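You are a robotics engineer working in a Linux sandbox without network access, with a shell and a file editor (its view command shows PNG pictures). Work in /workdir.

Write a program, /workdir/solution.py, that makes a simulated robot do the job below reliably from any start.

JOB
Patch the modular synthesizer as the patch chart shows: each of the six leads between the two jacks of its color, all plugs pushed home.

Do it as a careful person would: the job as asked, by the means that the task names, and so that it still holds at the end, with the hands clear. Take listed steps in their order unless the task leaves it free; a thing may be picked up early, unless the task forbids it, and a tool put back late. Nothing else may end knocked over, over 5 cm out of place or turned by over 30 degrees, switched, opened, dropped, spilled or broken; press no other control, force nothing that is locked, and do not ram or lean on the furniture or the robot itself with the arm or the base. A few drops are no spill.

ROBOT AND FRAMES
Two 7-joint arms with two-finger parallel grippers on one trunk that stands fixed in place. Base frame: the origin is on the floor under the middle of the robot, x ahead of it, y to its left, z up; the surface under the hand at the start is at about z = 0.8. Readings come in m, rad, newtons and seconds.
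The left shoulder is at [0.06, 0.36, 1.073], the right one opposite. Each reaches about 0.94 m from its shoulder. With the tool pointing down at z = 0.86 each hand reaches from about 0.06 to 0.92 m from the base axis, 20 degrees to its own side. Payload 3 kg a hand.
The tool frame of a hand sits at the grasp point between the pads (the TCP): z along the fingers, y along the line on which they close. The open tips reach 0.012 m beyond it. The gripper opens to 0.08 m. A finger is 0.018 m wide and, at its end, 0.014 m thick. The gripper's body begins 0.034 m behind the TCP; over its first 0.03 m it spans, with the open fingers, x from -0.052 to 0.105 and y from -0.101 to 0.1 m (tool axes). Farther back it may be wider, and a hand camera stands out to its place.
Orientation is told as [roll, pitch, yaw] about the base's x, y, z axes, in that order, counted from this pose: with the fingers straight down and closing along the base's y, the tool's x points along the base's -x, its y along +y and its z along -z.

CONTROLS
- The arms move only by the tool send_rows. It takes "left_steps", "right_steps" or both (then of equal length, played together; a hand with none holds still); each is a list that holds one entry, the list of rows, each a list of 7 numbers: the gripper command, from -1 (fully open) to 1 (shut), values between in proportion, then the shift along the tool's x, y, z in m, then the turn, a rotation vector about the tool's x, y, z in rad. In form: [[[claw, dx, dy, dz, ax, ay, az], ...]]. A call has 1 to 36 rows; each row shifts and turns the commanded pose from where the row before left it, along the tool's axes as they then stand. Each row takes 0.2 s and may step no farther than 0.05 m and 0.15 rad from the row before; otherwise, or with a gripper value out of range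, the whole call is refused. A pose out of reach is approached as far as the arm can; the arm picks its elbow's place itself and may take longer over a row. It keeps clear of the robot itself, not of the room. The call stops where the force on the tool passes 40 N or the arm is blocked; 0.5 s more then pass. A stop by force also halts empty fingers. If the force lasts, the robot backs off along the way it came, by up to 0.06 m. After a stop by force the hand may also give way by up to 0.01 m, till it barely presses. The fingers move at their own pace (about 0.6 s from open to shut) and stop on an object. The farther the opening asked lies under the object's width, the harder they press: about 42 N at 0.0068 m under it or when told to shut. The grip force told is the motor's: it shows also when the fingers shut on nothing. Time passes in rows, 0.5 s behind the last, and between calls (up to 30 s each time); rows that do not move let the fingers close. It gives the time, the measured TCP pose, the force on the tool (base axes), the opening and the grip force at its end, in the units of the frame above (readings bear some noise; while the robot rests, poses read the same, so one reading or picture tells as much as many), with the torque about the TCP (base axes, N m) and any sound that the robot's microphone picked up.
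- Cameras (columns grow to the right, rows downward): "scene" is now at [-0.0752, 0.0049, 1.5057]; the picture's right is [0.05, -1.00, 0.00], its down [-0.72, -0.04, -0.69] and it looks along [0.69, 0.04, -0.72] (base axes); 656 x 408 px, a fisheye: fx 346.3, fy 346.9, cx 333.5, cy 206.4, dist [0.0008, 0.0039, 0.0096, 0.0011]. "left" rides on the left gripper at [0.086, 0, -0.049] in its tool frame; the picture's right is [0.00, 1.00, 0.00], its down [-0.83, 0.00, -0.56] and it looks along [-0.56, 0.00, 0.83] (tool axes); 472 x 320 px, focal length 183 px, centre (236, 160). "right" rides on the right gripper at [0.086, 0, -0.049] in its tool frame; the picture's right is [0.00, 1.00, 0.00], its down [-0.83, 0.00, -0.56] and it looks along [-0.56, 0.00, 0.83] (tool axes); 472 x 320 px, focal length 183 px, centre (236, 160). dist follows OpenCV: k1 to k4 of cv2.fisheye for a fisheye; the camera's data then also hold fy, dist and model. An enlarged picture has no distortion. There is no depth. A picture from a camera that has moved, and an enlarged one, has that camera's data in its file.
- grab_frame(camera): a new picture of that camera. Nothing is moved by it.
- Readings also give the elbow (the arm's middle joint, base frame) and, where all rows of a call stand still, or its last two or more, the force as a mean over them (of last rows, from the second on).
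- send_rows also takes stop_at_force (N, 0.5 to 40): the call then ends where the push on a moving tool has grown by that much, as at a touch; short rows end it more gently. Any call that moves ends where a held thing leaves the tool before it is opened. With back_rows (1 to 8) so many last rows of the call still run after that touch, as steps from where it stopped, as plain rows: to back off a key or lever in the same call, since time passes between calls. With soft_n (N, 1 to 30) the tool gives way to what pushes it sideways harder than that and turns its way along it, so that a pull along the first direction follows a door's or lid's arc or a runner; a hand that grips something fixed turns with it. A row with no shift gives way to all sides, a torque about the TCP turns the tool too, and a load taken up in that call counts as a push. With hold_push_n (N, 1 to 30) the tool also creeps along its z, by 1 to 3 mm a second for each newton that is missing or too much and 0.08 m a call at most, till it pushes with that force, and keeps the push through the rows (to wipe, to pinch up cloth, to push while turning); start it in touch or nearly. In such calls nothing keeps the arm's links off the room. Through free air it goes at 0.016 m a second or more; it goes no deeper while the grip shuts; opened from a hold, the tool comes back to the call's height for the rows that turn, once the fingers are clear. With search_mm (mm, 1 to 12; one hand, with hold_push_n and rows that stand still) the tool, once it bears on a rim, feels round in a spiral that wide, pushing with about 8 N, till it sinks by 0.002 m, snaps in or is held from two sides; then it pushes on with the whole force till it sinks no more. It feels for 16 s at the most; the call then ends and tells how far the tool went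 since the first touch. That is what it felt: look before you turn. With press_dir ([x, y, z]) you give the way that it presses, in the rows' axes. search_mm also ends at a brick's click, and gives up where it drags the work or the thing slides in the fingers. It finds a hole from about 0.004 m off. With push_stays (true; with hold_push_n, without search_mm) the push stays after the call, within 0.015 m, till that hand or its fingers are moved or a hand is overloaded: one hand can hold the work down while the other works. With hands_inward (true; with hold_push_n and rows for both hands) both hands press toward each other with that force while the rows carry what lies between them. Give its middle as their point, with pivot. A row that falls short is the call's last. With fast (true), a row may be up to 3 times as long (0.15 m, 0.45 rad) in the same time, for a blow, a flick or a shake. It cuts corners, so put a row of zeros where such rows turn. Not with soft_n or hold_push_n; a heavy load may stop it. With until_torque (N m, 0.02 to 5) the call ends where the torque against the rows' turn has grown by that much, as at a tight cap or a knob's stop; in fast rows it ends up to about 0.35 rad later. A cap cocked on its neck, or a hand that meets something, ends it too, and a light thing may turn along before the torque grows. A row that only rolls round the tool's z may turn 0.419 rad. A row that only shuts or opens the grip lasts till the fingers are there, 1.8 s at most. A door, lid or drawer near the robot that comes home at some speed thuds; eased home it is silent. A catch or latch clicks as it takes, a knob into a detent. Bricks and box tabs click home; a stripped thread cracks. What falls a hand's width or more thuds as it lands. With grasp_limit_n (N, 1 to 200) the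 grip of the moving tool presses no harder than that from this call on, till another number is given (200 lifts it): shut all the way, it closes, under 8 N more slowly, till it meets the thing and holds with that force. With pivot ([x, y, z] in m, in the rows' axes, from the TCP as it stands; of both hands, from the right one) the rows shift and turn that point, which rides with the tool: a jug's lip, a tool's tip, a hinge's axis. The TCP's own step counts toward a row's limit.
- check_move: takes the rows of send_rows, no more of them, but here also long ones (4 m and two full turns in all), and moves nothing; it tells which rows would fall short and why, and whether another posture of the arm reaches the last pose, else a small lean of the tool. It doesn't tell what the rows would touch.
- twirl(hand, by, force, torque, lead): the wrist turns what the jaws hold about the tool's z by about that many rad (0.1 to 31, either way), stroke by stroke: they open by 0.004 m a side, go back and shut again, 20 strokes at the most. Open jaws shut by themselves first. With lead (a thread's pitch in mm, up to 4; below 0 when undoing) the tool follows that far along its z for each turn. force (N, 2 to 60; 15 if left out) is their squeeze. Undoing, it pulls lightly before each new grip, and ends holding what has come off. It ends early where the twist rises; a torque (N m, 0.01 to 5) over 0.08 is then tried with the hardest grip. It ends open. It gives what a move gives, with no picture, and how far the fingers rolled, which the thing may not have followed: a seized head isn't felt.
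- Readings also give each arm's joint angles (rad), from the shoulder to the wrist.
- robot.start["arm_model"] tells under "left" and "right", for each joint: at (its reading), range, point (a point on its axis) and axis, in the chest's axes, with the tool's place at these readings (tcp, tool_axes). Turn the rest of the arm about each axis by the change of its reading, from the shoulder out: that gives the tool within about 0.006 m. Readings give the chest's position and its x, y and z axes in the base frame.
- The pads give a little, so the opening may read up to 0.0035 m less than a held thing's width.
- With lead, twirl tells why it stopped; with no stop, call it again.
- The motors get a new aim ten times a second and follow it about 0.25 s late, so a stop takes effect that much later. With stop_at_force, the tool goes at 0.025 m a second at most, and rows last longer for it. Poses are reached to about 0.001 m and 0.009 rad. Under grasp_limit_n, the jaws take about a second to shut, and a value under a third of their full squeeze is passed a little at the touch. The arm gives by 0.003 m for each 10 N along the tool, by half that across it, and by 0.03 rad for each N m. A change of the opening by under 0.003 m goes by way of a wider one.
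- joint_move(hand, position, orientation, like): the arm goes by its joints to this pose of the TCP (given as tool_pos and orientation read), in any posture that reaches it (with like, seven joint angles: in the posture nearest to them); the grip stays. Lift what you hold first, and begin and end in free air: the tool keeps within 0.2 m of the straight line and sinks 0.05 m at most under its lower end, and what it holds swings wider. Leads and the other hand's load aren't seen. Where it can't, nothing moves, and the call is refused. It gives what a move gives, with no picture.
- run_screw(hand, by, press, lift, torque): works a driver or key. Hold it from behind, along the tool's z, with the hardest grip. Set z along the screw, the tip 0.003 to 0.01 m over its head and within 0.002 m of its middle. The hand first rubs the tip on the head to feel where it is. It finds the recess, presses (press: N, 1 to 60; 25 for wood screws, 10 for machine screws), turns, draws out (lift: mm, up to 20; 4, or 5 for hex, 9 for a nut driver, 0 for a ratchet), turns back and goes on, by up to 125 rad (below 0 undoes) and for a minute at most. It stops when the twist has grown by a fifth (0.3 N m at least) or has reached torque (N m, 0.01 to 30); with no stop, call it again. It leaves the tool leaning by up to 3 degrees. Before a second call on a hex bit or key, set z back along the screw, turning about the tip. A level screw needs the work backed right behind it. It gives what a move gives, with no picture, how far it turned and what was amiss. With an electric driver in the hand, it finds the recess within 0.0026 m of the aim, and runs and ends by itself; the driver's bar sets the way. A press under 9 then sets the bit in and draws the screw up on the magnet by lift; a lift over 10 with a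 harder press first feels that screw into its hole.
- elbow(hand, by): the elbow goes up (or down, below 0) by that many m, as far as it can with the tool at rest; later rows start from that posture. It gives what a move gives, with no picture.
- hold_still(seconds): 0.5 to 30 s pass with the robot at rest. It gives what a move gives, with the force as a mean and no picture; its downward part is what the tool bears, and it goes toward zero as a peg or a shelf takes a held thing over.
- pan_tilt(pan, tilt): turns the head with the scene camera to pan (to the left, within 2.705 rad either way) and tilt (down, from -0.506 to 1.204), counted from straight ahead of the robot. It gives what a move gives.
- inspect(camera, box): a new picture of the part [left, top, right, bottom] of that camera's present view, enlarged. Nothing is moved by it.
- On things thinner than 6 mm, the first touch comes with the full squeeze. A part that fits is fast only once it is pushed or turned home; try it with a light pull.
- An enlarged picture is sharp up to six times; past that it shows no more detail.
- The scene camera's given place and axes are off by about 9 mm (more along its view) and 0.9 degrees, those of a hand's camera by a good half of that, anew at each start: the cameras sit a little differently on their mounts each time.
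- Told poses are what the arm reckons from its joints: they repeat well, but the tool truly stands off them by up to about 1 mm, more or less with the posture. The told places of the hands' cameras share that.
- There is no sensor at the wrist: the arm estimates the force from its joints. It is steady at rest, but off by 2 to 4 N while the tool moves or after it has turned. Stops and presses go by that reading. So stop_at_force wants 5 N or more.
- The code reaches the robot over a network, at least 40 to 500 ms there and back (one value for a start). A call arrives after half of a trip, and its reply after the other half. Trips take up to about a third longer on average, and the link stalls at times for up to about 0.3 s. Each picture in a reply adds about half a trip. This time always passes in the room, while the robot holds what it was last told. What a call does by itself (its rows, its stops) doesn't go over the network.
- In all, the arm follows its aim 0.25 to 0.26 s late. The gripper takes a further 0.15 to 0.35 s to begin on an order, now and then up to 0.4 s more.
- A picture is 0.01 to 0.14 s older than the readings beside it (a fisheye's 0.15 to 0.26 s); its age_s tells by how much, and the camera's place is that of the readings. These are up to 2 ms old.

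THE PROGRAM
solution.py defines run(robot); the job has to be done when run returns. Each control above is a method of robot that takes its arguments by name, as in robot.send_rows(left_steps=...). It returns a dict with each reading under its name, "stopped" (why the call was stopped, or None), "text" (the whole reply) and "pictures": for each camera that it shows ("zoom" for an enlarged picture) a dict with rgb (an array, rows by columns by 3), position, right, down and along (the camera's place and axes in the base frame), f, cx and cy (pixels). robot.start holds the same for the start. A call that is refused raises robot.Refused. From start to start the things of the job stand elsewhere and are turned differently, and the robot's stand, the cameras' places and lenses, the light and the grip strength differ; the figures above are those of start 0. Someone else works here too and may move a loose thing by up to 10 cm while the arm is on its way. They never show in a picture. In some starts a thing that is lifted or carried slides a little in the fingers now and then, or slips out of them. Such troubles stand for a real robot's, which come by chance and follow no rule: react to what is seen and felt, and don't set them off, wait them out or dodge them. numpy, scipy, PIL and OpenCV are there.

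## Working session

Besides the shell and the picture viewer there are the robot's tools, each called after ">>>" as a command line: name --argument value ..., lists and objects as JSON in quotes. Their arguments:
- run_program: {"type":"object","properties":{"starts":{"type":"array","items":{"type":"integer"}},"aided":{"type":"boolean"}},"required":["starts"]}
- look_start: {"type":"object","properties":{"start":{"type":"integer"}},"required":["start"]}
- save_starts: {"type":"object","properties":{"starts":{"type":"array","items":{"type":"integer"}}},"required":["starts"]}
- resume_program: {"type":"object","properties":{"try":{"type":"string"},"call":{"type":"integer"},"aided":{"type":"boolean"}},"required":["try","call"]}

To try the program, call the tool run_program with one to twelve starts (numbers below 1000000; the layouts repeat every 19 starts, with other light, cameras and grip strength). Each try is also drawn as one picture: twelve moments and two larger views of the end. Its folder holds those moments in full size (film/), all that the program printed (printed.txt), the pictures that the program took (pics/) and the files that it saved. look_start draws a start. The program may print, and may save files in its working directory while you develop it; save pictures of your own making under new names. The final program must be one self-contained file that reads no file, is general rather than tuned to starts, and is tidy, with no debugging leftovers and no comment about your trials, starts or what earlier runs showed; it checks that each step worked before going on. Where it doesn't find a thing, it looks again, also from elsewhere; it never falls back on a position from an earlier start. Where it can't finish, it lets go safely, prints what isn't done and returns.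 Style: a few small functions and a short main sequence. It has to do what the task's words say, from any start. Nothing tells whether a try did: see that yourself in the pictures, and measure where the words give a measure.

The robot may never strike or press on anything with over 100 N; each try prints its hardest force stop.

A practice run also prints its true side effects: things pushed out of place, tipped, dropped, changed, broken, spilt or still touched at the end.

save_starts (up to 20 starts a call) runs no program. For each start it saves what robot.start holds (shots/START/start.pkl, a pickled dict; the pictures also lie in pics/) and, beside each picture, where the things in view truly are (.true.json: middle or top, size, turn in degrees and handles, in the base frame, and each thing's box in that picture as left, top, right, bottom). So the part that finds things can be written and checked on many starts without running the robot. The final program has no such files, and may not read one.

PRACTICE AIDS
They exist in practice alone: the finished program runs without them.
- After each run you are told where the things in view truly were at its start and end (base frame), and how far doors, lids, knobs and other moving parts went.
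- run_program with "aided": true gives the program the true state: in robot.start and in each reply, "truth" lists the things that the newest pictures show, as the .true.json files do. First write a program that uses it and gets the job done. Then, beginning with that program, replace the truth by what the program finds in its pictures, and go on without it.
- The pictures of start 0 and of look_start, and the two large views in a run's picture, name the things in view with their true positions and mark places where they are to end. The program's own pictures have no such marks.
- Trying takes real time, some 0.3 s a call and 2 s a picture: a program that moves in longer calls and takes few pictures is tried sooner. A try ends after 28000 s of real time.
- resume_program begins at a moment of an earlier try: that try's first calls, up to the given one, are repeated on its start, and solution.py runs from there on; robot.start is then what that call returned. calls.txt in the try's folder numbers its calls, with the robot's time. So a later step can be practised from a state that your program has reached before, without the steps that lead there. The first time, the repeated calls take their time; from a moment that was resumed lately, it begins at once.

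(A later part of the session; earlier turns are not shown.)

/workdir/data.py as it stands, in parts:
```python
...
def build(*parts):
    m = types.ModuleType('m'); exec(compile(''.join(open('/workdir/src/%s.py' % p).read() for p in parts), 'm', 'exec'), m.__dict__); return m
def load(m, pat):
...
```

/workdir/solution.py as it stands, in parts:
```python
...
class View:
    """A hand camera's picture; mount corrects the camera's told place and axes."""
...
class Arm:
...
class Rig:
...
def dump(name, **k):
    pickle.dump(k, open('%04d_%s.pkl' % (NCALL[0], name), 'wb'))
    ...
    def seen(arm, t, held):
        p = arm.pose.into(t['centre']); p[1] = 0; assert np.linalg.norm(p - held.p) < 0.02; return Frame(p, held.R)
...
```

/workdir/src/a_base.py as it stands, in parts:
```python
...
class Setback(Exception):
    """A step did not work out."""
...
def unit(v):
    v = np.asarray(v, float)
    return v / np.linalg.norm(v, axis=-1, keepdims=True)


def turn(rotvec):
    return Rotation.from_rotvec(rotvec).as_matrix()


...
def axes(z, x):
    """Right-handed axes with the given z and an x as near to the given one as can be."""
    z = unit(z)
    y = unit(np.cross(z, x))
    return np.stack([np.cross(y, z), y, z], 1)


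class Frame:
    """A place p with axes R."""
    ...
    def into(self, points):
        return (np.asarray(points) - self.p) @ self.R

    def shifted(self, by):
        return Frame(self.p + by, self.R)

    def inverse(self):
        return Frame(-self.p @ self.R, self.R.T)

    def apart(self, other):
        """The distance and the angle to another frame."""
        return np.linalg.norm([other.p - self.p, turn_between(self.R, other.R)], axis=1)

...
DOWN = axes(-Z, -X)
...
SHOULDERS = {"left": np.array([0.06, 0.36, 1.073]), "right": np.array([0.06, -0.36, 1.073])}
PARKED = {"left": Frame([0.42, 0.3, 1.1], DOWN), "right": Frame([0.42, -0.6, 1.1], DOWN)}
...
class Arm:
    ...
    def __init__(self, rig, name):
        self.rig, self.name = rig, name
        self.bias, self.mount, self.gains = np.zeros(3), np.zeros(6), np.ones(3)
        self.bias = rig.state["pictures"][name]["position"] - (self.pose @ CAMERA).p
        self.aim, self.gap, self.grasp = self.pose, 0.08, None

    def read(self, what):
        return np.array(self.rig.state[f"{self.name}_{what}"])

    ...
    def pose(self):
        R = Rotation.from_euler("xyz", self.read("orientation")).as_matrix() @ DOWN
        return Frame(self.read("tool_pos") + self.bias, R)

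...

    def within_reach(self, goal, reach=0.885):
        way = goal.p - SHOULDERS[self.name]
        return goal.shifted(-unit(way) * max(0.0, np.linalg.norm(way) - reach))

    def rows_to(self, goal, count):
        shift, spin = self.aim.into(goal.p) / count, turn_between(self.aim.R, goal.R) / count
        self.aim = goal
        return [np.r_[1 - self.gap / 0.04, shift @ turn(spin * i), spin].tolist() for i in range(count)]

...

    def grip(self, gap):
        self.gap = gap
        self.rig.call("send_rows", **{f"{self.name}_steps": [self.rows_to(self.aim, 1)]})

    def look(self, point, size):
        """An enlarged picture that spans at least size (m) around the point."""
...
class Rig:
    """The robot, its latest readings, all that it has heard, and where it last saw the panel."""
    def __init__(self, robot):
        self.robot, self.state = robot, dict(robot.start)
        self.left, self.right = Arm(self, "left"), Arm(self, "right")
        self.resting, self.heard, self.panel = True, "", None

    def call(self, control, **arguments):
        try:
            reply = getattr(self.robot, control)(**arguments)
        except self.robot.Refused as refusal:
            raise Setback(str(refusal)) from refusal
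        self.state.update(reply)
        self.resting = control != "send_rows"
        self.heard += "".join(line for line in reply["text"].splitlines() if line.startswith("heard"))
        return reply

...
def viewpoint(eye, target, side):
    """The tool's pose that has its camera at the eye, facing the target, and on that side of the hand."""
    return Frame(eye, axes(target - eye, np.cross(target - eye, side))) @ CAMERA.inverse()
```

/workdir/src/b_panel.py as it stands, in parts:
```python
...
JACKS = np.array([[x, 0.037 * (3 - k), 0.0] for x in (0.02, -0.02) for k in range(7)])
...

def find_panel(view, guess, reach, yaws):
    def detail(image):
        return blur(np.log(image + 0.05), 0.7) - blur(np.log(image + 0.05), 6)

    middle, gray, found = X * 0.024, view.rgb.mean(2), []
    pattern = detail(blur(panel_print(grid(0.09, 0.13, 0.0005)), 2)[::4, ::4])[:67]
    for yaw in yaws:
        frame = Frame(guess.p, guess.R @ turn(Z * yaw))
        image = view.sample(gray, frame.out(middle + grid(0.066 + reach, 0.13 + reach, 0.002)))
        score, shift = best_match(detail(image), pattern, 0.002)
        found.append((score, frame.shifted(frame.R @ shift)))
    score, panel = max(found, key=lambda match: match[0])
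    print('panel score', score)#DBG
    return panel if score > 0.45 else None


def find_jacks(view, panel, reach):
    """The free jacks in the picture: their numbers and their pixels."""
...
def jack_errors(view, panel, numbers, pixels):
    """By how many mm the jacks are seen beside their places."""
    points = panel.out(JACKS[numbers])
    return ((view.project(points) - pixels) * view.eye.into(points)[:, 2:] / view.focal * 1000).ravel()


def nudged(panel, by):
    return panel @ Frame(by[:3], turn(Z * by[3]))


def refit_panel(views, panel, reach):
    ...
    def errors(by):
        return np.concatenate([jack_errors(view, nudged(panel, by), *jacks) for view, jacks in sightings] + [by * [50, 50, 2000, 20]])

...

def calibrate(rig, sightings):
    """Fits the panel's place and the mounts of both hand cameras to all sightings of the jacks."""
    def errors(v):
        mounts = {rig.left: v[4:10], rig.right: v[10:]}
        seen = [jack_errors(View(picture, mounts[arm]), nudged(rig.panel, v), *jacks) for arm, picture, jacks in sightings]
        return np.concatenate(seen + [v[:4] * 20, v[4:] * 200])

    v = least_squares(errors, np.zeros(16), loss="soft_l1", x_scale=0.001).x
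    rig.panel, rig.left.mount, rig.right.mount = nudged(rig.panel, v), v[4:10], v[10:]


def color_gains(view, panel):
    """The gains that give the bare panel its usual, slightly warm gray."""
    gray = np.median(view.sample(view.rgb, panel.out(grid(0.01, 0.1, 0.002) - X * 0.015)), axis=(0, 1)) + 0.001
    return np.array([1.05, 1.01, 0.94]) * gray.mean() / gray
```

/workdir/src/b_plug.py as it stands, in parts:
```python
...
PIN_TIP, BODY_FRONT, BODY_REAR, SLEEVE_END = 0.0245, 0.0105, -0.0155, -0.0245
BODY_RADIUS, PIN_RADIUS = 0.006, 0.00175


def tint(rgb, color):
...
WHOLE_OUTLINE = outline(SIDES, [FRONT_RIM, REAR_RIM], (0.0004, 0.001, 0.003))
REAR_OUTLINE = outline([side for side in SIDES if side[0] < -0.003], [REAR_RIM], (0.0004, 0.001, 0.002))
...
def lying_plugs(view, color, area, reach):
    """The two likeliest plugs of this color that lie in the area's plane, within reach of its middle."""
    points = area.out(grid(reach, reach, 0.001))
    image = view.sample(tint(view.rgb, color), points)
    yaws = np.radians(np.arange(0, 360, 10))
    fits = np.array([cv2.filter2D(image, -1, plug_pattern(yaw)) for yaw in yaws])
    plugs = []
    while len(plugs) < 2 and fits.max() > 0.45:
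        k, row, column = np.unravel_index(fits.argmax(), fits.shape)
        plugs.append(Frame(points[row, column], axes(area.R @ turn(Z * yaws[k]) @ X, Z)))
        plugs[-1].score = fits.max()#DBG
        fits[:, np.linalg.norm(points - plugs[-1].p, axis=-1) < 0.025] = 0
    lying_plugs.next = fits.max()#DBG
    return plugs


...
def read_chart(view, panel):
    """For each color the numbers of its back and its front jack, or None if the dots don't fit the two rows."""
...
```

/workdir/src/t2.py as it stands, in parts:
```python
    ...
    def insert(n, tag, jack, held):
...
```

View /workdir/my/a.png

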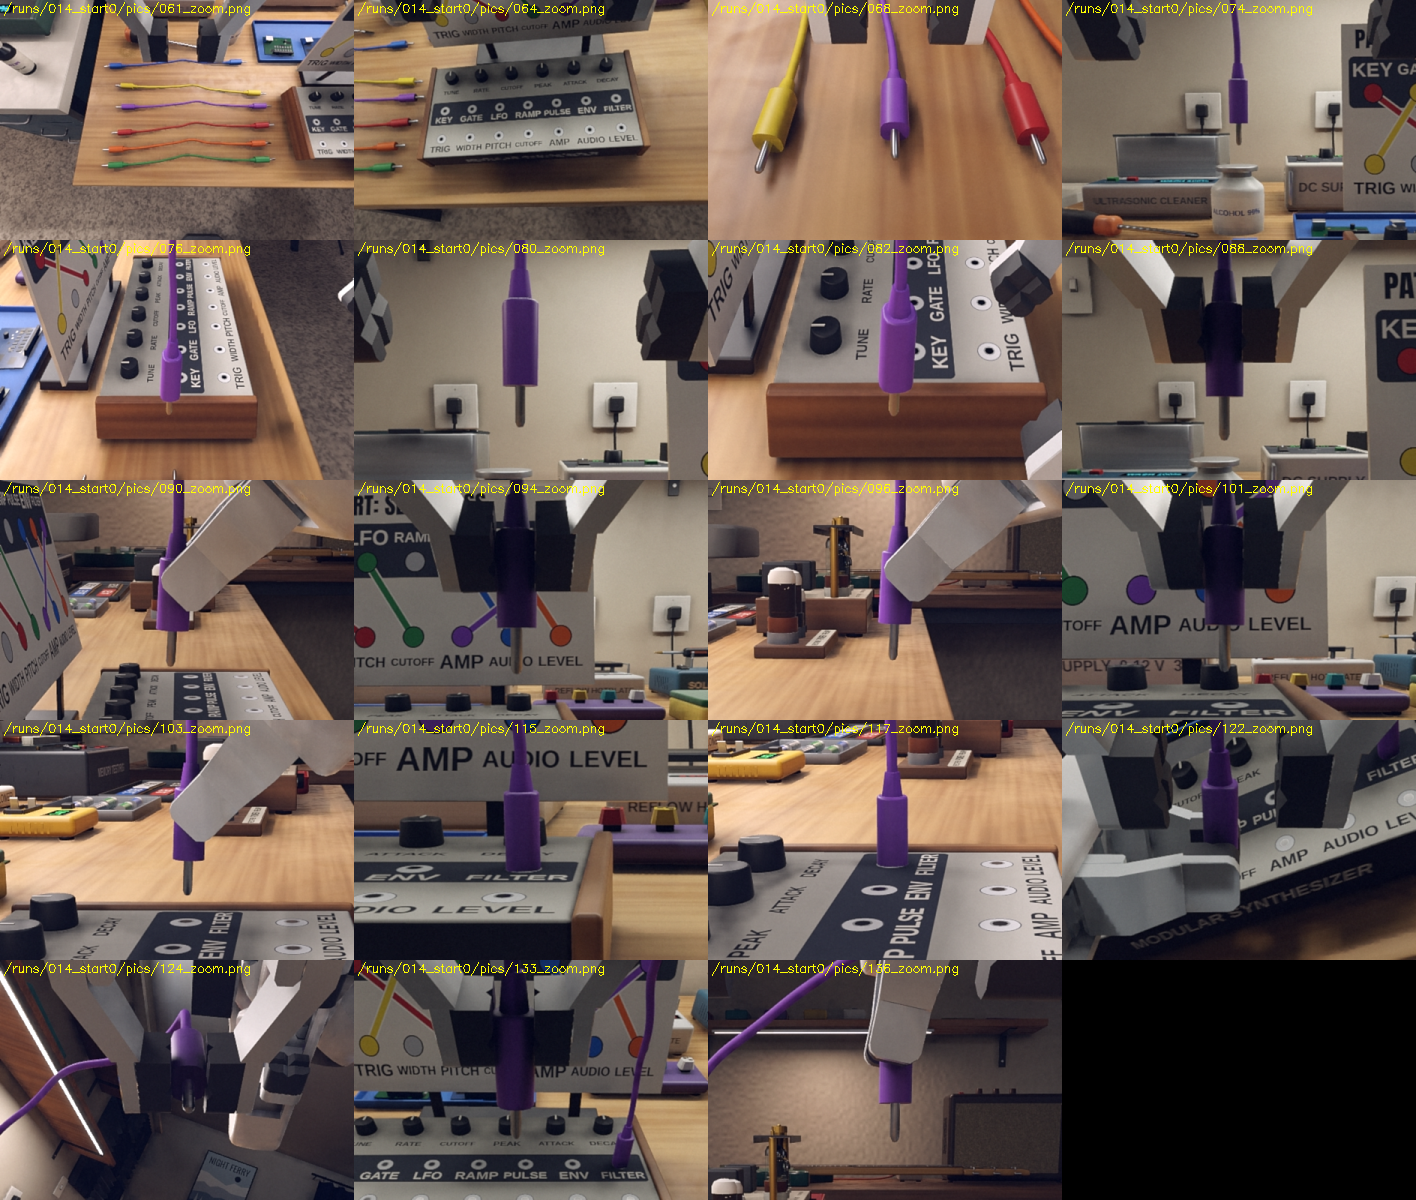

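```bash
cd /workdir && df -h . | tail -1 && python - <<'E'
import re
s = open('src/a_base.py').read()
old = s[s.index("    def within_reach"):s.index("    def rows_to")]
new = '''    def within_reach(self, goal):
        """The goal, drawn toward the shoulder if the wrist would have to be too far from it."""
        way = goal.out(-Z * 0.207) - SHOULDERS[self.name]
        way -= 0.088 * unit(way - goal.z * (way @ goal.z))
        return goal.shifted(-unit(way) * max(0.0, np.linalg.norm(way) - 0.705))

'''
s = s.replace(old, new)
open('src/a_base.py', 'w').write(s)

s = open('src/b_plug.py').read()
s = s.replace('"""The two likeliest plugs of this color', '"""The likeliest plugs of this color').replace("while len(plugs) < 2 and", "while len(plugs) < 4 and")
open('src/b_plug.py', 'w').write(s)
s = open('src/b_panel.py').read()
s = s.replace("[by * [50, 50, 2000, 20]]", "[by * [500, 500, 1000, 50]]")
open('src/b_panel.py', 'w').write(s)
E
cat > src/c_survey.py <<'E'
# ---------------------------------------------------------------- looking around

TABLE, PANEL_HEIGHT = 0.8, 0.04
# Where each camera is calibrated from: its eye, how far left of the panel's middle it aims, and its side of the hand.
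SURVEY = {
    "right": [([-0.06, 0.0, 0.24], 0.0, [-1, 0, 0]), ([-0.07, 0.1, 0.24], 0.0, [-1, 0.7, 0]),
              ([-0.07, 0.05, 0.29], 0.0, [0, 1, 0]), ([-0.07, -0.1, 0.24], 0.0, [-1, -0.7, 0]),
              ([-0.07, -0.05, 0.29], 0.0, [0, -1, 0]), ([-0.17, 0.0, 0.18], 0.0, [-1, 0, 0]),
              ([-0.1, 0.0, 0.14], 0.0, [-1, 0, 0])],
    "left": [([-0.07, 0.27, 0.25], 0.0, [0, 1, 0]), ([-0.15, 0.2, 0.25], 0.0, [-1, 1, 0]),
             ([-0.25, 0.1, 0.25], 0.0, [-1, 0.3, 0]), ([-0.15, 0.22, 0.25], 0.0, [-1, -0.5, 0]),
             ([-0.13, 0.21, 0.13], 0.09, [-1, 1, 0]), ([-0.07, 0.26, 0.13], 0.09, [-0.3, 1, 0])],
}


def search_panel(rig):
    for place in ((0.65, -0.25), (0.58, -0.4), (0.62, -0.05)):
        area = Frame([*place, TABLE + PANEL_HEIGHT])
        rig.move({rig.right: [viewpoint(area.p + [-0.1, 0, 0.31], area.p, -X)], rig.left: [PARKED["left"]]})
        if panel := find_panel(rig.right.look(area.p, 1.0), area, 0.25, 24):
            return panel
    raise Setback("the synthesizer is not in sight")


def sight_jacks(rig, arm, sightings):
    """Calibrates the arm's camera on the empty jacks."""
    gains = []
    for eye, aside, side in SURVEY[arm.name]:
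        target = rig.panel.p + Y * aside
        arm.move(arm.within_reach(viewpoint(rig.panel.p + eye, target, side)))
        view = arm.look(target, 0.3 - 1.5 * aside)
        jacks = find_jacks(view, rig.panel, 0.015)
        if len(jacks[0]) >= 4:
            sightings.append((arm, view.picture, jacks))
            gains.append(color_gains(view, rig.panel))
            if calibrate(rig, sightings) > 3:
                raise Setback("the jacks are no longer where they were")
    if len(gains) < len(SURVEY[arm.name]) - 1:
        raise Setback("too few jacks are in sight")
    arm.gains = arm.gains * np.median(gains, axis=0)


def look_at_chart(rig):
    target = rig.panel.out([0.15, 0, 0.08])
    for eye in ([-0.17, 0, 0.2], [-0.15, 0.06, 0.16], [-0.2, -0.06, 0.24]):
        rig.right.move(viewpoint(rig.panel.out(eye), target, -X))
        if chart := read_chart(rig.right.look(target, 0.35), rig.panel):
            return chart
    raise Setback("the chart can't be read")


def survey(rig):
    """Finds the panel, calibrates both hand cameras on it, and gives what the chart says."""
    rig.panel, sightings = search_panel(rig), []
    sight_jacks(rig, rig.right, sightings)
    chart = look_at_chart(rig)
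    rig.right.park()
    sight_jacks(rig, rig.left, sightings)
    rig.left.park()
    return chart


def upright(rig, place, yaw=0.0):
    """The frame of a plug at this place over the panel, with its pin down and its x to the front."""
    return rig.panel @ Frame(place, turn(Z * yaw) @ DOWN)


def from_left(rig, place, pitch=45):
    """The left hand's pose at this place over the panel, with its fingers pointing to the right and down."""
    fingers = turn(X * np.radians(pitch)) @ -Y
    return rig.left.within_reach(rig.panel @ Frame(place, axes(fingers, Y)))


def watch_panel(rig, aside):
    """Finds the panel anew from the front, for it slides easily, and gives the view of it."""
    right, left = rig.right, rig.left
    for eye, size in (([-0.17, aside, 0.2], 0.24), ([-0.14, aside, 0.23], 0.5)):
        paths = {right: [viewpoint(rig.panel.out(eye), rig.panel.out(Y * aside / 2), -X)]}
        if left.holding:
            paths[left] = [from_left(rig, [-0.08, aside + 0.2, 0.18 if right.holding else 0.1])]
        rig.move(paths)
        view = right.look(rig.panel.p, size)
        if panel := find_panel(view, rig.panel, 0.13, 60 * size):
            rig.panel = refit_panel([view], panel, 0.006) or panel
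            return view
    raise Setback("the synthesizer is not in sight")


def check_plugs(rig, chart):
    """Sees which plugs still stand in their jacks, and whether they are home."""
    colors = {jack: color for color, jacks in chart.items() for jack in jacks}
    doubtful, found = set(rig.plugged), {}
    for aside in (0.02, -0.09, 0.1, -0.03, 0.06):
        view = watch_panel(rig, aside)
        for jack in sorted(doubtful):
            seat = upright(rig, JACKS[jack] + Z * BODY_FRONT)
            plug, (score,) = fit_plug([view], colors[jack], seat, [0.0003, 0.001, 0.004, 0.01, 0.02])
            if score > 0.5:
                found[jack] = plug.p[2] - seat.p[2] < 0.003
        doubtful -= {jack for jack, home in found.items() if home}
        if not doubtful:
            break
    rig.plugged = found


def see_plug(arms, color, guess, size, spread, body=WHOLE_OUTLINE):
    """The plug near the guess, as the cameras of these arms see it."""
    plug, scores = fit_plug([arm.look(guess.p, size) for arm in arms], color, guess, spread, body)
    if scores.mean() < 0.45:
        raise Setback(f"the {color} plug is not where it was expected")
    return plug


def find_lying_plug(rig, color):
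    """A plug of this color on the table, by preference one whose pin points away from the synthesizer."""
    left = rig.left
    left.gap = 0.08
    for offset in ((0.07, 0.36), (0.0, 0.28), (0.15, 0.3), (0.07, 0.5)):
        area = Frame([*rig.panel.p[:2] + offset, TABLE + BODY_RADIUS])
        left.move(left.within_reach(viewpoint(area.p + [-0.15, 0, 0.33], area.p, -X)))
        guesses = lying_plugs(left.look(area.p, 0.5), color, area, 0.28)
        for guess in sorted(guesses, key=lambda guess: guess.z @ [0.3, -1, 0]):
            plug, (score,) = fit_plug([left.look(guess.p, 0.1)], color, guess, LYING)
            if score > 0.6:
                return plug
    raise Setback(f"the {color} lead is not in sight")


E
cat > src/d_steps.py <<'E'
# ---------------------------------------------------------------- handling a lead

def hold(lean, along, across):
    """A held plug in the tool's frame: its lean from the fingers, and how far its middle lies beyond the TCP."""
    R = turn(Y * np.radians(lean))
    return Frame(R @ [-across, 0, along], R)


CROSS_HOLD, SIDE_HOLD, REAR_HOLD = hold(90, -0.009, 0.007), hold(48, 0.0105, 0.003), hold(12, 0.0155, 0.0)
# In the panel's frame: where a lead's free end hangs to be caught, and the lane in front of the standing leads.
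STATION, LANE = np.array([0.03, 0.22, 0.09]), -0.065


def take(arm, plug, grasp, via):
    """Closes the hand on the plug, coming by way of a point in the tool's frame."""
    start, gap, goal = arm.aim, arm.gap, plug @ grasp.inverse()
    arm.move(goal @ Frame(via), goal, step=0.004, stop_at_force=12, touching=True)
    if arm.pose.apart(goal)[0] < 0.006:
        arm.grip(0)
    if not 0.008 < arm.read("finger_gap") < 0.014:
        arm.grip(gap)
        arm.move(start, step=0.01)
        raise Setback("the hand missed the plug")
    arm.grasp = arm.pose.inverse() @ plug


def pick_up(rig, color):
    """The left hand lifts the lead by one plug, without dragging it across its neighbours."""
    left = rig.left
    guess = find_lying_plug(rig, color)
    left.gap = 0.0175
    left.move(*(left.within_reach(guess.shifted(Z * height) @ CROSS_HOLD.inverse()) for height in (0.15, 0.04)))
    plug = see_plug([left], color, guess, 0.1, LYING)
    take(left, plug, CROSS_HOLD, -Z * 0.002)
    tilted = Frame(left.aim.p + Z * 0.27 - plug.z * 0.12, from_left(rig, STATION, 60).R)
    rig.lift = [left.aim, left.within_reach(left.aim.shifted(Z * 0.12 - plug.z * 0.03)), left.within_reach(tilted)]
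    left.move(*rig.lift)


def catch(rig, color, arm, plug, grasp):
    """The arm takes the plug that hangs from the other hand."""
    arm.gap = 0.06
    for distance, size, spread in ((0.085, 0.16, 0.015), (0.045, 0.09, 0.003)):
        arm.move(plug.shifted(plug.x * distance) @ grasp.inverse())
        plug = see_plug([rig.right, rig.left], color, plug, size, [spread, spread, spread, 0.05, 0.05])
    take(arm, plug, grasp, grasp.x * 0.01)


def catch_with_right(rig, color):
    rig.left.move(from_left(rig, STATION + [0, 0.09, 0.212], 60))
    catch(rig, color, rig.right, upright(rig, STATION), SIDE_HOLD)
    rig.left.move(from_left(rig, rig.panel.into(rig.right.aim.p) + [0, 0.16, 0.14]))


def way_in(rig, jack):
    """A plug's frame with its pin at the jack's mouth, and the level way from there out to the lane."""
    free = [side for side in (0, -1, 1) if jack >= 7 or jack + 7 + side not in set(rig.plugged) - {6}]
    mouth = upright(rig, JACKS[jack] + Z * PIN_TIP, 0.65 * (free or [-1])[0])
    return mouth, mouth.x * (LANE - JACKS[jack][0]) / (mouth.x @ rig.panel.x)


def carry(rig, jack, plug):
    """Takes the right hand's plug along the lane to this frame, with the left hand beside it."""
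    right, left = rig.right, rig.left
    places = [np.array([LANE, rig.panel.into(point)[1], 0.085]) for point in (right.aim.p, plug.p)]
    plugs = [upright(rig, place) for place in places] + [plug]
    beside = [place + [0, 0.2, 0.06] for place in places] + [JACKS[jack] + [-0.04, 0.195, 0.1]]
    rig.move({right: [plug @ right.grasp.inverse() for plug in plugs], left: [from_left(rig, place) for place in beside]})


def measure(rig, color, mouth):
    """Sees how the plug sits in the right hand and where the jacks are; tells whether the plug was seen."""
    right = rig.right
    guess = right.pose @ right.grasp
    views = [arm.look((guess.p + mouth.out(Z * PIN_TIP)) / 2, 0.11) for arm in (right, rig.left)]
    rig.panel = refit_panel(views, rig.panel, 0.01) or rig.panel
    plug, scores = fit_plug(views, color, guess, [0.003, 0.001, 0.003, 0.06, 0.01])
    if scores.min() > 0.35:
        right.grasp = right.pose.inverse() @ plug
    return scores.min() > 0.35


def push_home(rig, mouth):
    """Sets the right hand's plug into the jack below it and pushes; tells whether it snapped in."""
    right = rig.right

    def depth(hand):
        return mouth.into((hand @ right.grasp).p)[2]

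    rig.heard = ""
    right.move(*(mouth.shifted(Z * height) @ right.grasp.inverse() for height in (0.003, -0.008)),
               step=0.002, stop_at_force=8, touching=True)
    if depth(right.pose) < 0.004:
        rig.call("send_rows", right_steps=[right.rows_to(right.aim, 3)], hold_push_n=14, search_mm=4,
                 press_dir=right.grasp.z.tolist())
        right.aim = right.pose
    if depth(right.pose) < 0.004:
        right.move(right.aim.shifted(Z * 0.008), step=0.003)
        raise Setback("the pin did not find the jack")
    right.move(right.aim.shifted(Z * (depth(right.aim) - 0.022)), step=0.003, touching=True)
    print('   pushed', mouth.into((right.pose @ right.grasp).p) * 1000, right.read('ft_force'))#DBG
    right.move(right.pose.shifted(Z * 0.0005))
    return "snap" in rig.heard


def back_out(rig, way):
    """Draws the right hand out toward the front, for a cable would catch on it if it rose."""
    right = rig.right
    right.move(right.aim.shifted(Z * 0.012 + unit(way) * 0.02), right.aim.shifted(Z * 0.022 + way), step=0.006)


def plug_in(rig, color, jack):
    """The right hand brings its plug in low from the front, so that standing loops bend away behind it."""
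    right = rig.right
    mouth, way = way_in(rig, jack)
    carry(rig, jack, mouth.shifted(way + Z * 0.02))
    if not measure(rig, color, mouth):
        raise Setback(f"the {color} plug is not in the hand as it should be")
    mouth, way = way_in(rig, jack)
    right.move(*(mouth.shifted(way * part + Z * 0.005) @ right.grasp.inverse() for part in (1, 0)), step=0.006)
    peek(rig, mouth)#DBG
    measure(rig, color, mouth)
    mouth, way = way_in(rig, jack)
    rig.plugged[jack] = push_home(rig, mouth)
    right.grip(0.017)
    peek(rig, mouth)#DBG
    back_out(rig, way)
    peek(rig, mouth)#DBG


def hand_over(rig, color, jack):
    """The right hand takes the left hand's plug from behind; the lead's other end is in this jack."""
    right, left = rig.right, rig.left
    place = [-0.1, JACKS[jack] @ [-0.7, 1, 0] + 0.097, 0.1]
    offer = left.within_reach(rig.panel @ Frame(place, axes([-0.35, 0.35, -0.85], Y)) @ left.grasp.inverse())
    guess = offer @ left.grasp @ Frame(np.zeros(3), turn(-Z * np.pi / 2))
    ready = guess @ REAR_HOLD.inverse() @ Frame([0.04, 0, -0.03])
    right.gap = 0.024
    rig.move({left: [offer, offer], right: [ready.shifted(rig.panel.R @ [-0.03, -0.1, 0.03]), ready]})
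    plug = see_plug([right, left], color, guess, 0.08, [0.003, 0.002, 0.003, 0.04, 0.03], REAR_OUTLINE)
    take(right, plug, REAR_HOLD, [0.015, 0, -0.002])
    left.grip(0.03)
    clear = left.aim @ Frame(-Z * 0.06)
    left.move(clear, clear.shifted(rig.panel.y * 0.1 + Z * 0.03), step=0.02)


E
cat > src/e_main.py <<'E'
# ---------------------------------------------------------------- the job

def plan(chart):
    """The leads in working order, each with its right-hand jack first."""
    leads = {color: sorted(jacks, key=lambda jack: JACKS[jack][1]) for color, jacks in chart.items()}
    return dict(sorted(leads.items(), key=lambda lead: JACKS[lead[1][0]] @ [-2.3, 1, 0]))


def advance(rig, color, jacks):
    """Takes the next step with this lead."""
    free = [jack for jack in jacks if jack not in rig.plugged]
    filled = [jack for jack in jacks if jack in rig.plugged]
    if rig.right.holding and (rig.left.holding or filled):
        plug_in(rig, color, free[0])
    elif rig.left.holding and filled:
        hand_over(rig, color, filled[0])
    elif rig.left.holding:
        catch_with_right(rig, color)
    elif filled or rig.right.holding:
        raise RuntimeError('no recovery yet')
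    else:
        pick_up(rig, color)


def step_back(rig):
    right, left = rig.right, rig.left
    out = right.aim.shifted(rig.panel.x * min(0, LANE - 0.03 - rig.panel.into(right.aim.p)[0]) + Z * 0.04)
    rig.move({right: [out], left: [left.within_reach(left.aim.shifted(Z * 0.04))]}, step=0.01)


def run(robot):
    rig = Rig(robot)
    try:
        leads = plan(survey(rig))
        print(leads)
        for color, jacks in leads.items():
            print('=====', color)
            rig.left.park(); rig.right.park()
            before = dict(rig.plugged)
            check_plugs(rig, leads)
            print('plugged', rig.plugged)
            for _ in range(8):
                if all(jack in rig.plugged for jack in jacks): break
                try:
                    advance(rig, color, jacks)
                except Setback as setback:
                    print('SETBACK', setback)
                    step_back(rig)
            step_back(rig)
            peek(rig, upright(rig, JACKS[jacks[1]]))
        rig.left.park(); rig.right.park()
        check_plugs(rig, leads)
        print('plugged', rig.plugged)
        rig.right.park()
    except Exception:
        import traceback; print(traceback.format_exc())
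    finish(rig)
E
cat > src/dbg.py <<'E'
import pickle, sys, time
np.set_printoptions(precision=3, suppress=True, linewidth=200)
LOG = dict(fits=[], refits=[], calls=[]); NCALL = [0]; NZOOM = [0]; PEEK = True
def where():
    f = sys._getframe(2); names = []
    while f and f.f_code.co_name != 'run':
        if f.f_code.co_name not in ('move', 'call', 'look', 'grip', 'advance', '<listcomp>', '<genexpr>', 'wrapped'): names.append(f.f_code.co_name)
        f = f.f_back
    return '/'.join(names[::-1])
def st(arm, tag=''):
    d = arm.rig.state; h = arm.name
    print(tag, h[0], arm.pose.p, 'F', d[h + '_ft_force'], 'gap', d[h + '_finger_gap'], 'q', np.round(d[h + '_joint angles'], 1).tolist(), 'el', np.round(d[h + '_elbow'], 2).tolist())
_call = Rig.call
def call(self, control, **a):
    NCALL[0] += 1
    r = _call(self, control, **a)
    if control == 'inspect':
        r['pictures']['zoom']['n'] = NZOOM[0]; NZOOM[0] += 1
    LOG['calls'].append(dict(n=NCALL[0], control=control, where=where(), zoom=NZOOM[0] - 1, **{k: v for k, v in r.items() if k != 'pictures'}))
    t = [l[:130] for l in r['text'].split('\n') if not l.startswith(('left_', 'right_', 'left joints', 'right joints', 'chest', 'head ', 't:', 'stops so far'))]
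    if control not in ('inspect', 'grab_frame', 'hold_still') and t or 'heard' in r['text']: print('   #%d' % NCALL[0], where(), control, t)
    return r
Rig.call = call
_move = Rig.move
def move(self, paths, *a, **k):
    try: _move(self, paths, *a, **k)
    except Setback:
        for arm in paths: st(arm, '   SHORT by %s' % (paths[arm][-1].p - arm.pose.p))
        raise
Rig.move = move
def light(v): return dict(n=v.picture['n'], eye=(v.eye.p, v.eye.R), gains=v.gains, picture={k: x for k, x in v.picture.items() if k != 'rgb'})
_fit = fit_plug
def fit_plug(views, color, guess, spread, body=WHOLE_OUTLINE):
    plug, scores = _fit(views, color, guess, spread, body)
    LOG['fits'].append(dict(where=where(), call=NCALL[0], views=[light(v) for v in views], color=color, guess=(guess.p, guess.R), spread=spread, rear=body is not WHOLE_OUTLINE, plug=(plug.p, plug.R), scores=scores))
    print('   fit', where().replace('/see_plug', ''), color, 'z%d' % views[0].picture['n'], (guess.into(plug.p) * 1000).round(1), np.degrees(plug.z @ guess.R[:, :2]).round(1), scores.round(2))
    return plug, scores
_refit = refit_panel
def refit_panel(views, panel, reach):
    new = _refit(views, panel, reach)
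    LOG['refits'].append(dict(where=where(), call=NCALL[0], views=[light(v) for v in views], panel=(panel.p, panel.R), new=new and (new.p, new.R)))
    if new is None: print('none')
    elif 'watch' in where(): print('   panel', new.p.round(4).tolist(), np.degrees(np.arctan2(new.x[1], new.x[0])).round(2))
    return new
def peek(rig, mouth):
    if PEEK and not rig.left.holding:
        rig.left.look(mouth.p + Z * 0.04, 0.2); print('   peek z%d' % (NZOOM[0] - 1), rig.right.read('ft_force'))
def snapshot(rig):
    F = lambda f: f and (f.p.tolist(), f.R.tolist())
    return dict(panel=F(rig.panel), plugged={k: bool(v) for k, v in rig.plugged.items()}, lift=[F(f) for f in rig.lift], arms={a.name: dict(bias=a.bias.tolist(), mount=a.mount.tolist(), gains=a.gains.tolist(), aim=F(a.aim), gap=a.gap, grasp=F(a.grasp), posture=np.array(a.posture).tolist()) for a in (rig.left, rig.right)})
def traced(f):
    def wrapped(rig, *a):
        print('--', f.__name__, *[x for x in a if not isinstance(x, dict)], '#%d' % NCALL[0], 't', rig.state['t'])
        LOG.setdefault('states', {})[NCALL[0]] = snapshot(rig)
        r = f(rig, *a)
        if f.__name__ != 'check_plugs': st(rig.right, '  '); st(rig.left, '  ')
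        return r
    return wrapped
for _n in ('pick_up', 'catch_with_right', 'catch_with_left', 'plug_in', 'hand_over', 'unplug', 'check_plugs', 'let_go'):
    if _n in globals(): globals()[_n] = traced(globals()[_n])
def finish(rig):
    pickle.dump(LOG, open('log.pkl', 'wb'))
    print('END t', rig.state['t'], 'calls', NCALL[0], 'zooms', NZOOM[0]); print(' ' * 1500)
E
python - <<'E'
s = open('/workdir/src/a_base.py').read()
s = s.replace('''        self.aim, self.gap, self.grasp = self.pose, 0.08, None
''', '''        self.aim, self.gap, self.grasp, self.posture = self.pose, 0.08, None, self.read("joint angles").tolist()
''')
s = s.replace('''    def grip(self, gap):''', '''    def park(self):
        """Goes up and out of the way, and takes up the posture in which it began, since the elbow wanders."""
        goal = PARKED[self.name]
        self.move(self.within_reach(self.aim.shifted(Z * max(0.0, 1.03 - self.aim.p[2]))), goal, step=0.045)
        self.rig.call("joint_move", hand=self.name, position=goal.p.tolist(), orientation=[0, 0, 0], like=self.posture)
        self.aim = self.pose

    def grip(self, gap):''')
s = s.replace('''        self.resting, self.heard, self.panel = True, "", None
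''', '''        self.resting, self.heard, self.panel = True, "", None
        self.plugged = {}  # for each jack with a plug in it, whether that is home
        self.lift = []  # the way by which the lead in hand left the table
''')
s = s.replace('self.resting = control != "send_rows"', 'self.resting = control in ("hold_still", "inspect")')
open('/workdir/src/a_base.py', 'w').write(s)
s = open('/workdir/src/b_panel.py').read()
s = s.replace("def find_panel(view, guess, reach, yaws):\n", 'def find_panel(view, guess, reach, degrees):\n    """The panel\'s frame, within that reach and that turn of the guess, or None."""\n').replace("for yaw in yaws:", "for yaw in np.radians(np.arange(-degrees, degrees + 1, 2)):")
open('/workdir/src/b_panel.py', 'w').write(s)
s = open('/workdir/src/b_plug.py').read()
s = s.replace("BODY_RADIUS, PIN_RADIUS = 0.006, 0.00175\n", "BODY_RADIUS, PIN_RADIUS = 0.006, 0.00175\nLYING = [0.0003, 0.005, 0.005, 0.003, 0.1]  # the spread of a plug on the table, whose x is up\n")
open('/workdir/src/b_plug.py', 'w').write(s)
E
cat > mk.py <<'E'
import sys
# usage: mk.py final | dbg [extra parts]
parts = ['a_base', 'b_panel', 'b_plug', 'c_survey', 'd_steps', 'e_main']
if sys.argv[1] == 'final':
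    text = ''.join(l for p in parts for l in open(f'/workdir/src/{p}.py') if not l.rstrip().endswith('#DBG')).rstrip() + '\n'
else:
    text = '\n'.join(open(f'/workdir/src/{p}.py').read() for p in parts + ['dbg'] + sys.argv[2:])
open('/workdir/solution.py', 'w').write(text)
exec(compile(text, 'solution.py', 'exec'), {}); print(len(text.splitlines()), 'lines')
E
python mk.py dbg; python -m pyflakes solution.py 2>&1 | head; python - <<'E'
import pickle, glob, numpy as np
for d in sorted(glob.glob('/workdir/shots/*'), key=lambda d:int(d.split('/')[-1])):
    s = pickle.load(open(d+'/start.pkl','rb'))
    print(d[-2:], s['left_tool_pos'], np.round(s['left_orientation'],1), np.round(s['left_joint angles'],1), s['right_tool_pos'], np.round(s['right_orientation'],1), np.round(s['right_joint angles'],1))
E
```

```text
/dev/vda        252G  2.2G   80G   3% /
837 lines
python3.13: No module named pyflakes
/0 [0.5503, 0.3046, 1.0895] [ 0.  0. -0.] [ 0.  -0.2  0.1  2.2  0.   1.1  0.1] [0.6191, -0.1731, 1.1005] [0. 0. 0.] [ 0.2  0.1  0.1  1.9 -0.   1.2  0.3]
/1 [0.5081, 0.3765, 1.1128] [ 0.  0. -0.] [-0.  -0.3 -0.   2.3 -0.   1.2 -0. ] [0.533, -0.1959, 1.1347] [ 0.  0. -0.] [ 0.2 -0.2  0.1  2.1  0.   1.2  0.3]
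/2 [0.4066, 0.3403, 1.088] [0. 0. 0.] [ 0.  -0.6  0.   2.6  0.   1.2  0.1] [0.6321, -0.1058, 1.1308] [0. 0. 0.] [ 0.3  0.2  0.1  1.6 -0.   1.3  0.4]
/3 [0.5516, 0.248, 1.071] [ 0. -0. -0.] [ 0.1 -0.1  0.1  2.2  0.   1.1  0.2] [0.4836, -0.2365, 1.1412] [0. 0. 0.] [ 0.1 -0.4  0.2  2.3  0.1  1.2  0.2]
/4 [0.5409, 0.298, 1.1102] [-0. -0. -0.] [ 0.  -0.2  0.1  2.2  0.   1.1  0.1] [0.5654, -0.2346, 1.1616] [ 0. -0. -0.] [ 0.2 -0.1  0.1  2.   0.   1.3  0.2]
/5 [0.5647, 0.2204, 1.0632] [0. 0. 0.] [ 0.2 -0.1  0.1  2.2  0.   1.   0.3] [0.5981, -0.1778, 1.0867] [0. 0. 0.] [ 0.2  0.   0.1  2.  -0.   1.1  0.3]
/6 [0.4875, 0.1765, 1.0961] [ 0.  0. -0.] [ 0.3 -0.3  0.1  2.3  0.   1.1  0.4] [0.5953, -0.3366, 1.1137] [0. 0. 0.] [ 0.1 -0.1 -0.   2.   0.   1.2  0. ]
/7 [0.5765, 0.2709, 1.0685] [ 0.  0. -0.] [ 0.1 -0.1  0.1  2.2  0.   1.1  0.2] [0.4767, -0.219, 1.0595] [0. 0. 0.] [ 0.2 -0.3  0.1  2.4  0.1  1.   0.3]
/8 [0.4906, 0.2228, 1.1338] [ 0. -0.  0.] [ 0.1 -0.3  0.2  2.3  0.1  1.2  0.3] [0.6151, -0.1918, 1.1102] [0. 0. 0.] [ 0.2  0.1  0.1  1.9 -0.   1.2  0.3]
/9 [0.4851, 0.1815, 1.1277] [0. 0. 0.] [ 0.2 -0.3  0.2  2.2  0.1  1.2  0.4] [0.524, -0.2659, 1.0641] [ 0.  0. -0.] [ 0.1 -0.2  0.1  2.3  0.   1.   0.2]
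10 [0.5336, 0.2784, 1.1195] [ 0. -0. -0.] [ 0.1 -0.2  0.1  2.2  0.   1.2  0.2] [0.6725, -0.1753, 1.1384] [0. 0. 0.] [ 0.2  0.3  0.1  1.6 -0.   1.3  0.3]
11 [0.4686, 0.2219, 1.1359] [ 0.  0. -0.] [ 0.2 -0.4  0.1  2.3  0.1  1.2  0.3] [0.5068, -0.2548, 1.1008] [0. 0. 0.] [ 0.1 -0.3  0.1  2.3  0.   1.1  0.2]
12 [0.5585, 0.3972, 1.1418] [ 0.  0. -0.] [-0.1 -0.2 -0.   2.1 -0.   1.2 -0.1] [0.6004, -0.1821, 1.0664] [ 0.  0. -0.] [ 0.2  0.1  0.1  2.  -0.   1.1  0.3]
13 [0.5119, 0.1582, 1.1141] [ 0.  0. -0.] [ 0.3 -0.2  0.1  2.2  0.   1.2  0.4] [0.5384, -0.2002, 1.0781] [ 0.  0. -0.] [ 0.2 -0.1  0.1  2.2  0.   1.1  0.3]
14 [0.501, 0.1795, 1.1223] [0. 0. 0.] [ 0.2 -0.3  0.1  2.2  0.   1.2  0.4] [0.5392, -0.2661, 1.1406] [ 0. -0.  0.] [ 0.1 -0.2  0.1  2.1  0.   1.2  0.2]
15 [0.5953, 0.364, 1.0953] [0. 0. 0.] [-0.  -0.1 -0.   2.1  0.   1.1 -0. ] [0.4969, -0.1573, 1.0741] [ 0. -0. -0.] [ 0.3 -0.2  0.1  2.3  0.   1.1  0.4]
16 [0.5862, 0.2436, 1.1245] [0. 0. 0.] [ 0.1 -0.1  0.1  2.   0.   1.2  0.2] [0.5863, -0.3117, 1.0982] [ 0.  0. -0.] [ 0.1 -0.1  0.   2.1  0.   1.1  0.1]
17 [0.5443, 0.1915, 1.133] [0. 0. 0.] [ 0.2 -0.1  0.1  2.1  0.   1.2  0.3] [0.5689, -0.3387, 1.1507] [0. 0. 0.] [ 0.1 -0.2 -0.   2.  -0.   1.3  0. ]
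18 [0.4813, 0.2481, 1.152] [0. 0. 0.] [ 0.1 -0.4  0.1  2.3  0.1  1.3  0.2] [0.5204, -0.1321, 1.1199] [0. 0. 0.] [ 0.4 -0.1  0.1  2.1  0.   1.2  0.4]
```

```bash
cd /workdir && python - <<'E'
s = open('/workdir/src/b_panel.py').read()
old = s[s.index("def calibrate"):s.index("def color_gains")]
new = '''def calibrate(rig, sightings):
    """Fits the panel's place and both cameras' mounts to the sightings of the jacks; gives the worst misfit in mm."""
    def misfits(v):
        mounts = {rig.left: v[4:10], rig.right: v[10:]}
        return [jack_errors(View(picture, mounts[arm]), nudged(rig.panel, v), *jacks) for arm, picture, jacks in sightings]

    v = least_squares(lambda v: np.concatenate(misfits(v) + [v[:4] * 20, v[4:] * 200]), np.zeros(16), loss="soft_l1", x_scale=0.001).x
    worst = max(np.median(abs(errors)) for errors in misfits(v))
    rig.panel, rig.left.mount, rig.right.mount = nudged(rig.panel, v), v[4:10], v[10:]
    print('(%d %.1f)' % (len(sightings[-1][2][0]), worst), end=' ')#DBG
    return worst


'''
s = s.replace(old, new)
open('/workdir/src/b_panel.py', 'w').write(s)
E
python mk.py dbg
cat > my/fake.py <<'E'
# dry run: a kinematic stand-in for the robot, with perception stubbed, to catch slips in the code
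import sys, pickle, types, numpy as np
from scipy.spatial.transform import Rotation
m = types.ModuleType('m'); exec(compile(open('/workdir/solution.py').read(), 'solution.py', 'exec'), m.__dict__)
class Robot:
    class Refused(Exception): pass
    def __init__(s):
        s.start = pickle.load(open('/workdir/shots/0/start.pkl', 'rb')); s.t = 0
        s.pose = {h: m.Frame(s.start[h + '_tool_pos'], m.DOWN) for h in ('left', 'right')}; s.gap = dict(left=.08, right=.08)
    def reply(s, text=''):
        d = dict(s.start); d['text'] = text; d['t'] = round(s.t, 1)
        for h in s.pose:
            d[h + '_tool_pos'] = s.pose[h].p.tolist(); d[h + '_orientation'] = Rotation.from_matrix(s.pose[h].R @ m.DOWN.T).as_euler('xyz').tolist(); d[h + '_finger_gap'] = max(s.gap[h], 0.0105)
        return d
    def send_rows(s, left_steps=None, right_steps=None, **k):
        for h, st in (('left', left_steps), ('right', right_steps)):
            if st:
                assert 1 <= len(st[0]) <= 36
                for r in st[0]:
                    assert np.linalg.norm(r[1:4]) <= .05 and np.linalg.norm(r[4:]) <= .15 and abs(r[0]) <= 1
                    s.pose[h] = s.pose[h] @ m.Frame(r[1:4], m.turn(r[4:])); s.gap[h] = (1 - r[0]) * .04
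        s.t += 0.9 + 0.2 * len((left_steps or right_steps)[0])
        return s.reply('heard: snap' if s.pose['right'].p[2] < 0.861 else '')
    def hold_still(s, seconds): s.t += 1; return s.reply()
    def check_move(s, **k): return s.reply()
    def joint_move(s, hand, position, orientation, like): s.pose[hand] = m.Frame(position, m.DOWN); return s.reply()
    def inspect(s, camera, box):
        assert 0 <= box[0] < box[2] <= 472 and 0 <= box[1] < box[3] <= 320, box
        d = s.reply(); d['pictures'] = dict(zoom=dict(s.start['pictures'][camera])); return d
P = m.Frame([float(sys.argv[1]), float(sys.argv[2]), .84])
def survey(rig):
    rig.panel = P
    return dict(red=[0, 9], yellow=[1, 7], green=[2, 10], blue=[4, 12], orange=[5, 13], purple=[6, 11])
m.survey = survey; m.find_panel = lambda *a: P; m.refit_panel = lambda *a: P
m.fit_plug = lambda views, c, g, *a: (g, np.ones(len(views)))
m.lying_plugs = lambda *a: [m.Frame([P.p[0] + .17, P.p[1] + .52, .806], m.axes(m.Y, m.Z))]
wr = m.Arm.within_reach
def within(s, g):
    r = wr(s, g)
    if np.linalg.norm(r.p - g.p) > 0: print('      clamped', sys._getframe(1).f_code.co_name, (r.p - g.p).round(3))
    return r
m.Arm.within_reach = within
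import os; os.chdir('/tmp'); m.run(Robot())
E
python my/fake.py 0.69 -0.39 | cut -c1-110 | grep -v "^   [rl] \|peek\|pushed\|snap" | head -90
```

```text
839 lines
{'purple': [6, 11], 'orange': [13, 5], 'blue': [12, 4], 'yellow': [1, 7], 'green': [10, 2], 'red': [9, 0]}
===== purple
   #1 park send_rows ['']
   #2 park joint_move ['']
   #3 park send_rows ['']
   #4 park joint_move ['']
-- check_plugs #4 t 5.0
   #5 check_plugs/watch_panel send_rows ['']
plugged {}
-- pick_up purple #7 t 9.1
      clamped find_lying_plug [-0.008  0.005 -0.003]
   #8 pick_up/find_lying_plug send_rows ['']
      clamped <genexpr> [-0.041  0.011 -0.006]
      clamped <genexpr> [-0.036  0.01   0.001]
   #12 pick_up send_rows ['']
   #15 pick_up/take send_rows ['']
   #16 pick_up/take send_rows ['']
      clamped pick_up [-0.046  0.014 -0.004]
      clamped pick_up [-0.059  0.017 -0.014]
   #17 pick_up send_rows ['']
-- catch_with_right purple #17 t 27.6
   #18 catch_with_right send_rows ['']
   #19 catch_with_right/catch send_rows ['']
   #23 catch_with_right/catch send_rows ['']
   #27 catch_with_right/catch/take send_rows ['']
   #28 catch_with_right/catch/take send_rows ['']
   #29 catch_with_right send_rows ['']
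-- plug_in purple 6 #29 t 41.6
      clamped from_left [-0.014  0.013  0.001]
   #30 plug_in/carry send_rows ['']
   #34 plug_in send_rows ['']
   #38 plug_in/push_home send_rows ['']
   #42 plug_in/back_out send_rows ['']
-- hand_over purple 6 #42 t 63.3
      clamped hand_over [-0.019  0.022  0.003]
   #43 hand_over send_rows ['']
   #47 hand_over/take send_rows ['']
   #48 hand_over/take send_rows ['']
   #49 hand_over send_rows ['']
   #50 hand_over send_rows ['']
-- plug_in purple 11 #50 t 76.4
   #51 plug_in/carry send_rows ['']
   #55 plug_in send_rows ['']
   #60 plug_in/push_home send_rows ['']
   #66 plug_in/back_out send_rows ['']
   #69 step_back send_rows ['']
===== orange
   #72 park send_rows ['']
   #73 park joint_move ['']
   #74 park send_rows ['']
   #75 park joint_move ['']
-- check_plugs #75 t 105.4
   #76 check_plugs/watch_panel send_rows ['']
plugged {6: np.True_, 11: np.True_}
-- pick_up orange #78 t 109.5
      clamped find_lying_plug [-0.008  0.005 -0.003]
   #79 pick_up/find_lying_plug send_rows ['']
      clamped <genexpr> [-0.041  0.011 -0.006]
      clamped <genexpr> [-0.036  0.01   0.001]
   #83 pick_up send_rows ['']
   #86 pick_up/take send_rows ['']
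   #87 pick_up/take send_rows ['']
      clamped pick_up [-0.046  0.014 -0.004]
      clamped pick_up [-0.059  0.017 -0.014]
   #88 pick_up send_rows ['']
-- catch_with_right orange #88 t 128.0
   #89 catch_with_right send_rows ['']
   #90 catch_with_right/catch send_rows ['']
   #94 catch_with_right/catch send_rows ['']
   #98 catch_with_right/catch/take send_rows ['']
   #99 catch_with_right/catch/take send_rows ['']
   #100 catch_with_right send_rows ['']
-- plug_in orange 13 #100 t 142.0
   #101 plug_in/carry send_rows ['']
   #105 plug_in send_rows ['']
   #109 plug_in/push_home send_rows ['']
   #113 plug_in/back_out send_rows ['']
-- hand_over orange 13 #113 t 161.1
      clamped hand_over [-0.006  0.006  0.001]
   #114 hand_over send_rows ['']
   #118 hand_over/take send_rows ['']
   #119 hand_over/take send_rows ['']
   #120 hand_over send_rows ['']
   #121 hand_over send_rows ['']
-- plug_in orange 5 #121 t 174.4
   #122 plug_in/carry send_rows ['']
   #126 plug_in send_rows ['']
   #131 plug_in/push_home send_rows ['']
   #137 plug_in/back_out send_rows ['']
   #140 step_back send_rows ['']
```

```bash
cd /workdir && cat > my/far.py <<'E'
import sys; sys.path.insert(0,'/workdir')
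from data import *
import json
m=build('a_base','b_panel','b_plug')
np.set_printoptions(precision=3)
D=load(m,'013*/*orange_over.pkl')
for f in sorted(glob.glob('/workdir/runs/00[78]*/l_over2.pkl')):
    d=pickle.load(open(f,'rb')); D.append(dict(file=f[14:],view=m.View(d['pictures']['zoom'],np.zeros(6))))
for d in D:
    P=m.lying_plugs(d['view'],'blue',m.Frame([0.68,0.1,0.806],np.eye(3)),0.3)
    print(d['file'],[(p.p[:2], round(float(np.hypot(np.hypot(*(p.p[:2]-[.06,.36]))-.088,.053)),3)) for p in P if p.z[1]>.8])
for d in sorted(glob.glob('/workdir/shots/*'), key=lambda d:int(d.split('/')[-1])):
    T = json.load(open(glob.glob(d+'/pics/*scene.true.json')[0])); T = T if isinstance(T, list) else T.get('things', T)
    t=[t for t in T if t['name'].startswith('blue')][0]; c=np.array(t['centre'])
    y=np.mean([t['centre'][1] for t in T if t['name'].endswith(' plug')])+.14
    print(d[-2:], c, t['size'], round(float(np.hypot(np.hypot(c[0]-.06,y-.36)-.088,.053)),3))
E
python my/far.py
```

```text
013_start0/0050_orange_over [(array([0.806, 0.301]), 0.662), (array([ 0.937, -0.049]), 0.881)]
013_start2/0050_orange_over [(array([0.749, 0.362]), 0.603), (array([0.98 , 0.292]), 0.836)]
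013_start6/0050_orange_over [(array([0.851, 0.142]), 0.734)]
007_start0/l_over2.pkl [(array([0.808, 0.296]), 0.665)]
007_start13/l_over2.pkl [(array([0.728, 0.189]), 0.604), (array([ 0.776, -0.133]), 0.783)]
007_start15/l_over2.pkl [(array([0.762, 0.244]), 0.626), (array([ 0.889, -0.182]), 0.904)]
007_start17/l_over2.pkl [(array([ 0.836, -0.132]), 0.833), (array([0.832, 0.119]), 0.723)]
007_start2/l_over2.pkl [(array([0.748, 0.353]), 0.602)]
007_start6/l_over2.pkl [(array([0.845, 0.138]), 0.73), (array([ 0.866, -0.198]), 0.894)]
008_start0/l_over2.pkl [(array([0.807, 0.295]), 0.664)]
008_start13/l_over2.pkl [(array([0.726, 0.187]), 0.602)]
008_start2/l_over2.pkl [(array([0.736, 0.108]), 0.636)]
008_start35/l_over2.pkl [(array([ 0.935, -0.186]), 0.945)]
008_start6/l_over2.pkl [(array([ 0.848, -0.116]), 0.834)]Traceback (most recent call last):
  File "/workdir/my/far.py", line 16, in <module>
    print(d[-2:], c, t['size'], round(float(np.hypot(np.hypot(c[0]-.06,y-.36)-.088,.053)),3))
                     ~^^^^^^^^
KeyError: 'size'
```

```bash
cd /workdir && python - <<'E'
s = open('src/d_steps.py').read()
old = s[s.index("def pick_up"):s.index("    tilted = Frame(")]
new = '''def from_above(arm, plug):
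    """A lying plug's frame and the grasp for it, with the hand leaning no more than it must to reach that far."""
    for lean in np.arange(0, 0.25, 0.02):
        rolled = Frame(plug.p, axes(plug.z, Z + lean * unit(SHOULDERS[arm.name] - plug.p)))
        grasp = CROSS_HOLD.shifted(Z * 0.023 * lean)
        hand = rolled @ grasp.inverse()
        if arm.within_reach(hand).apart(hand)[0] < 0.002:
            break
    return rolled, grasp


def pick_up(rig, color):
    """The left hand lifts the lead by one plug, without dragging it across its neighbours."""
    left = rig.left
    guess = find_lying_plug(rig, color)
    plug, grasp = from_above(left, guess)
    left.gap = 0.0175
    left.move(*(left.within_reach(plug.shifted(Z * height) @ grasp.inverse()) for height in (0.15, 0.04)))
    plug, grasp = from_above(left, see_plug([left], color, guess, 0.1, LYING))
    take(left, plug, grasp, -Z * 0.016)
'''
s = s.replace(old, new)
open('src/d_steps.py', 'w').write(s)
s = open('src/a_base.py').read().replace("- 0.705))", "- 0.71))")
open('src/a_base.py', 'w').write(s)
E
python mk.py dbg; python my/fake.py 0.69 -0.39 | tail -3 | cut -c1-200
```

```text
851 lines
   #435 park joint_move ['']
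END t 614.2 calls 435 zooms 133
                                                                                                                                                                                                        
```

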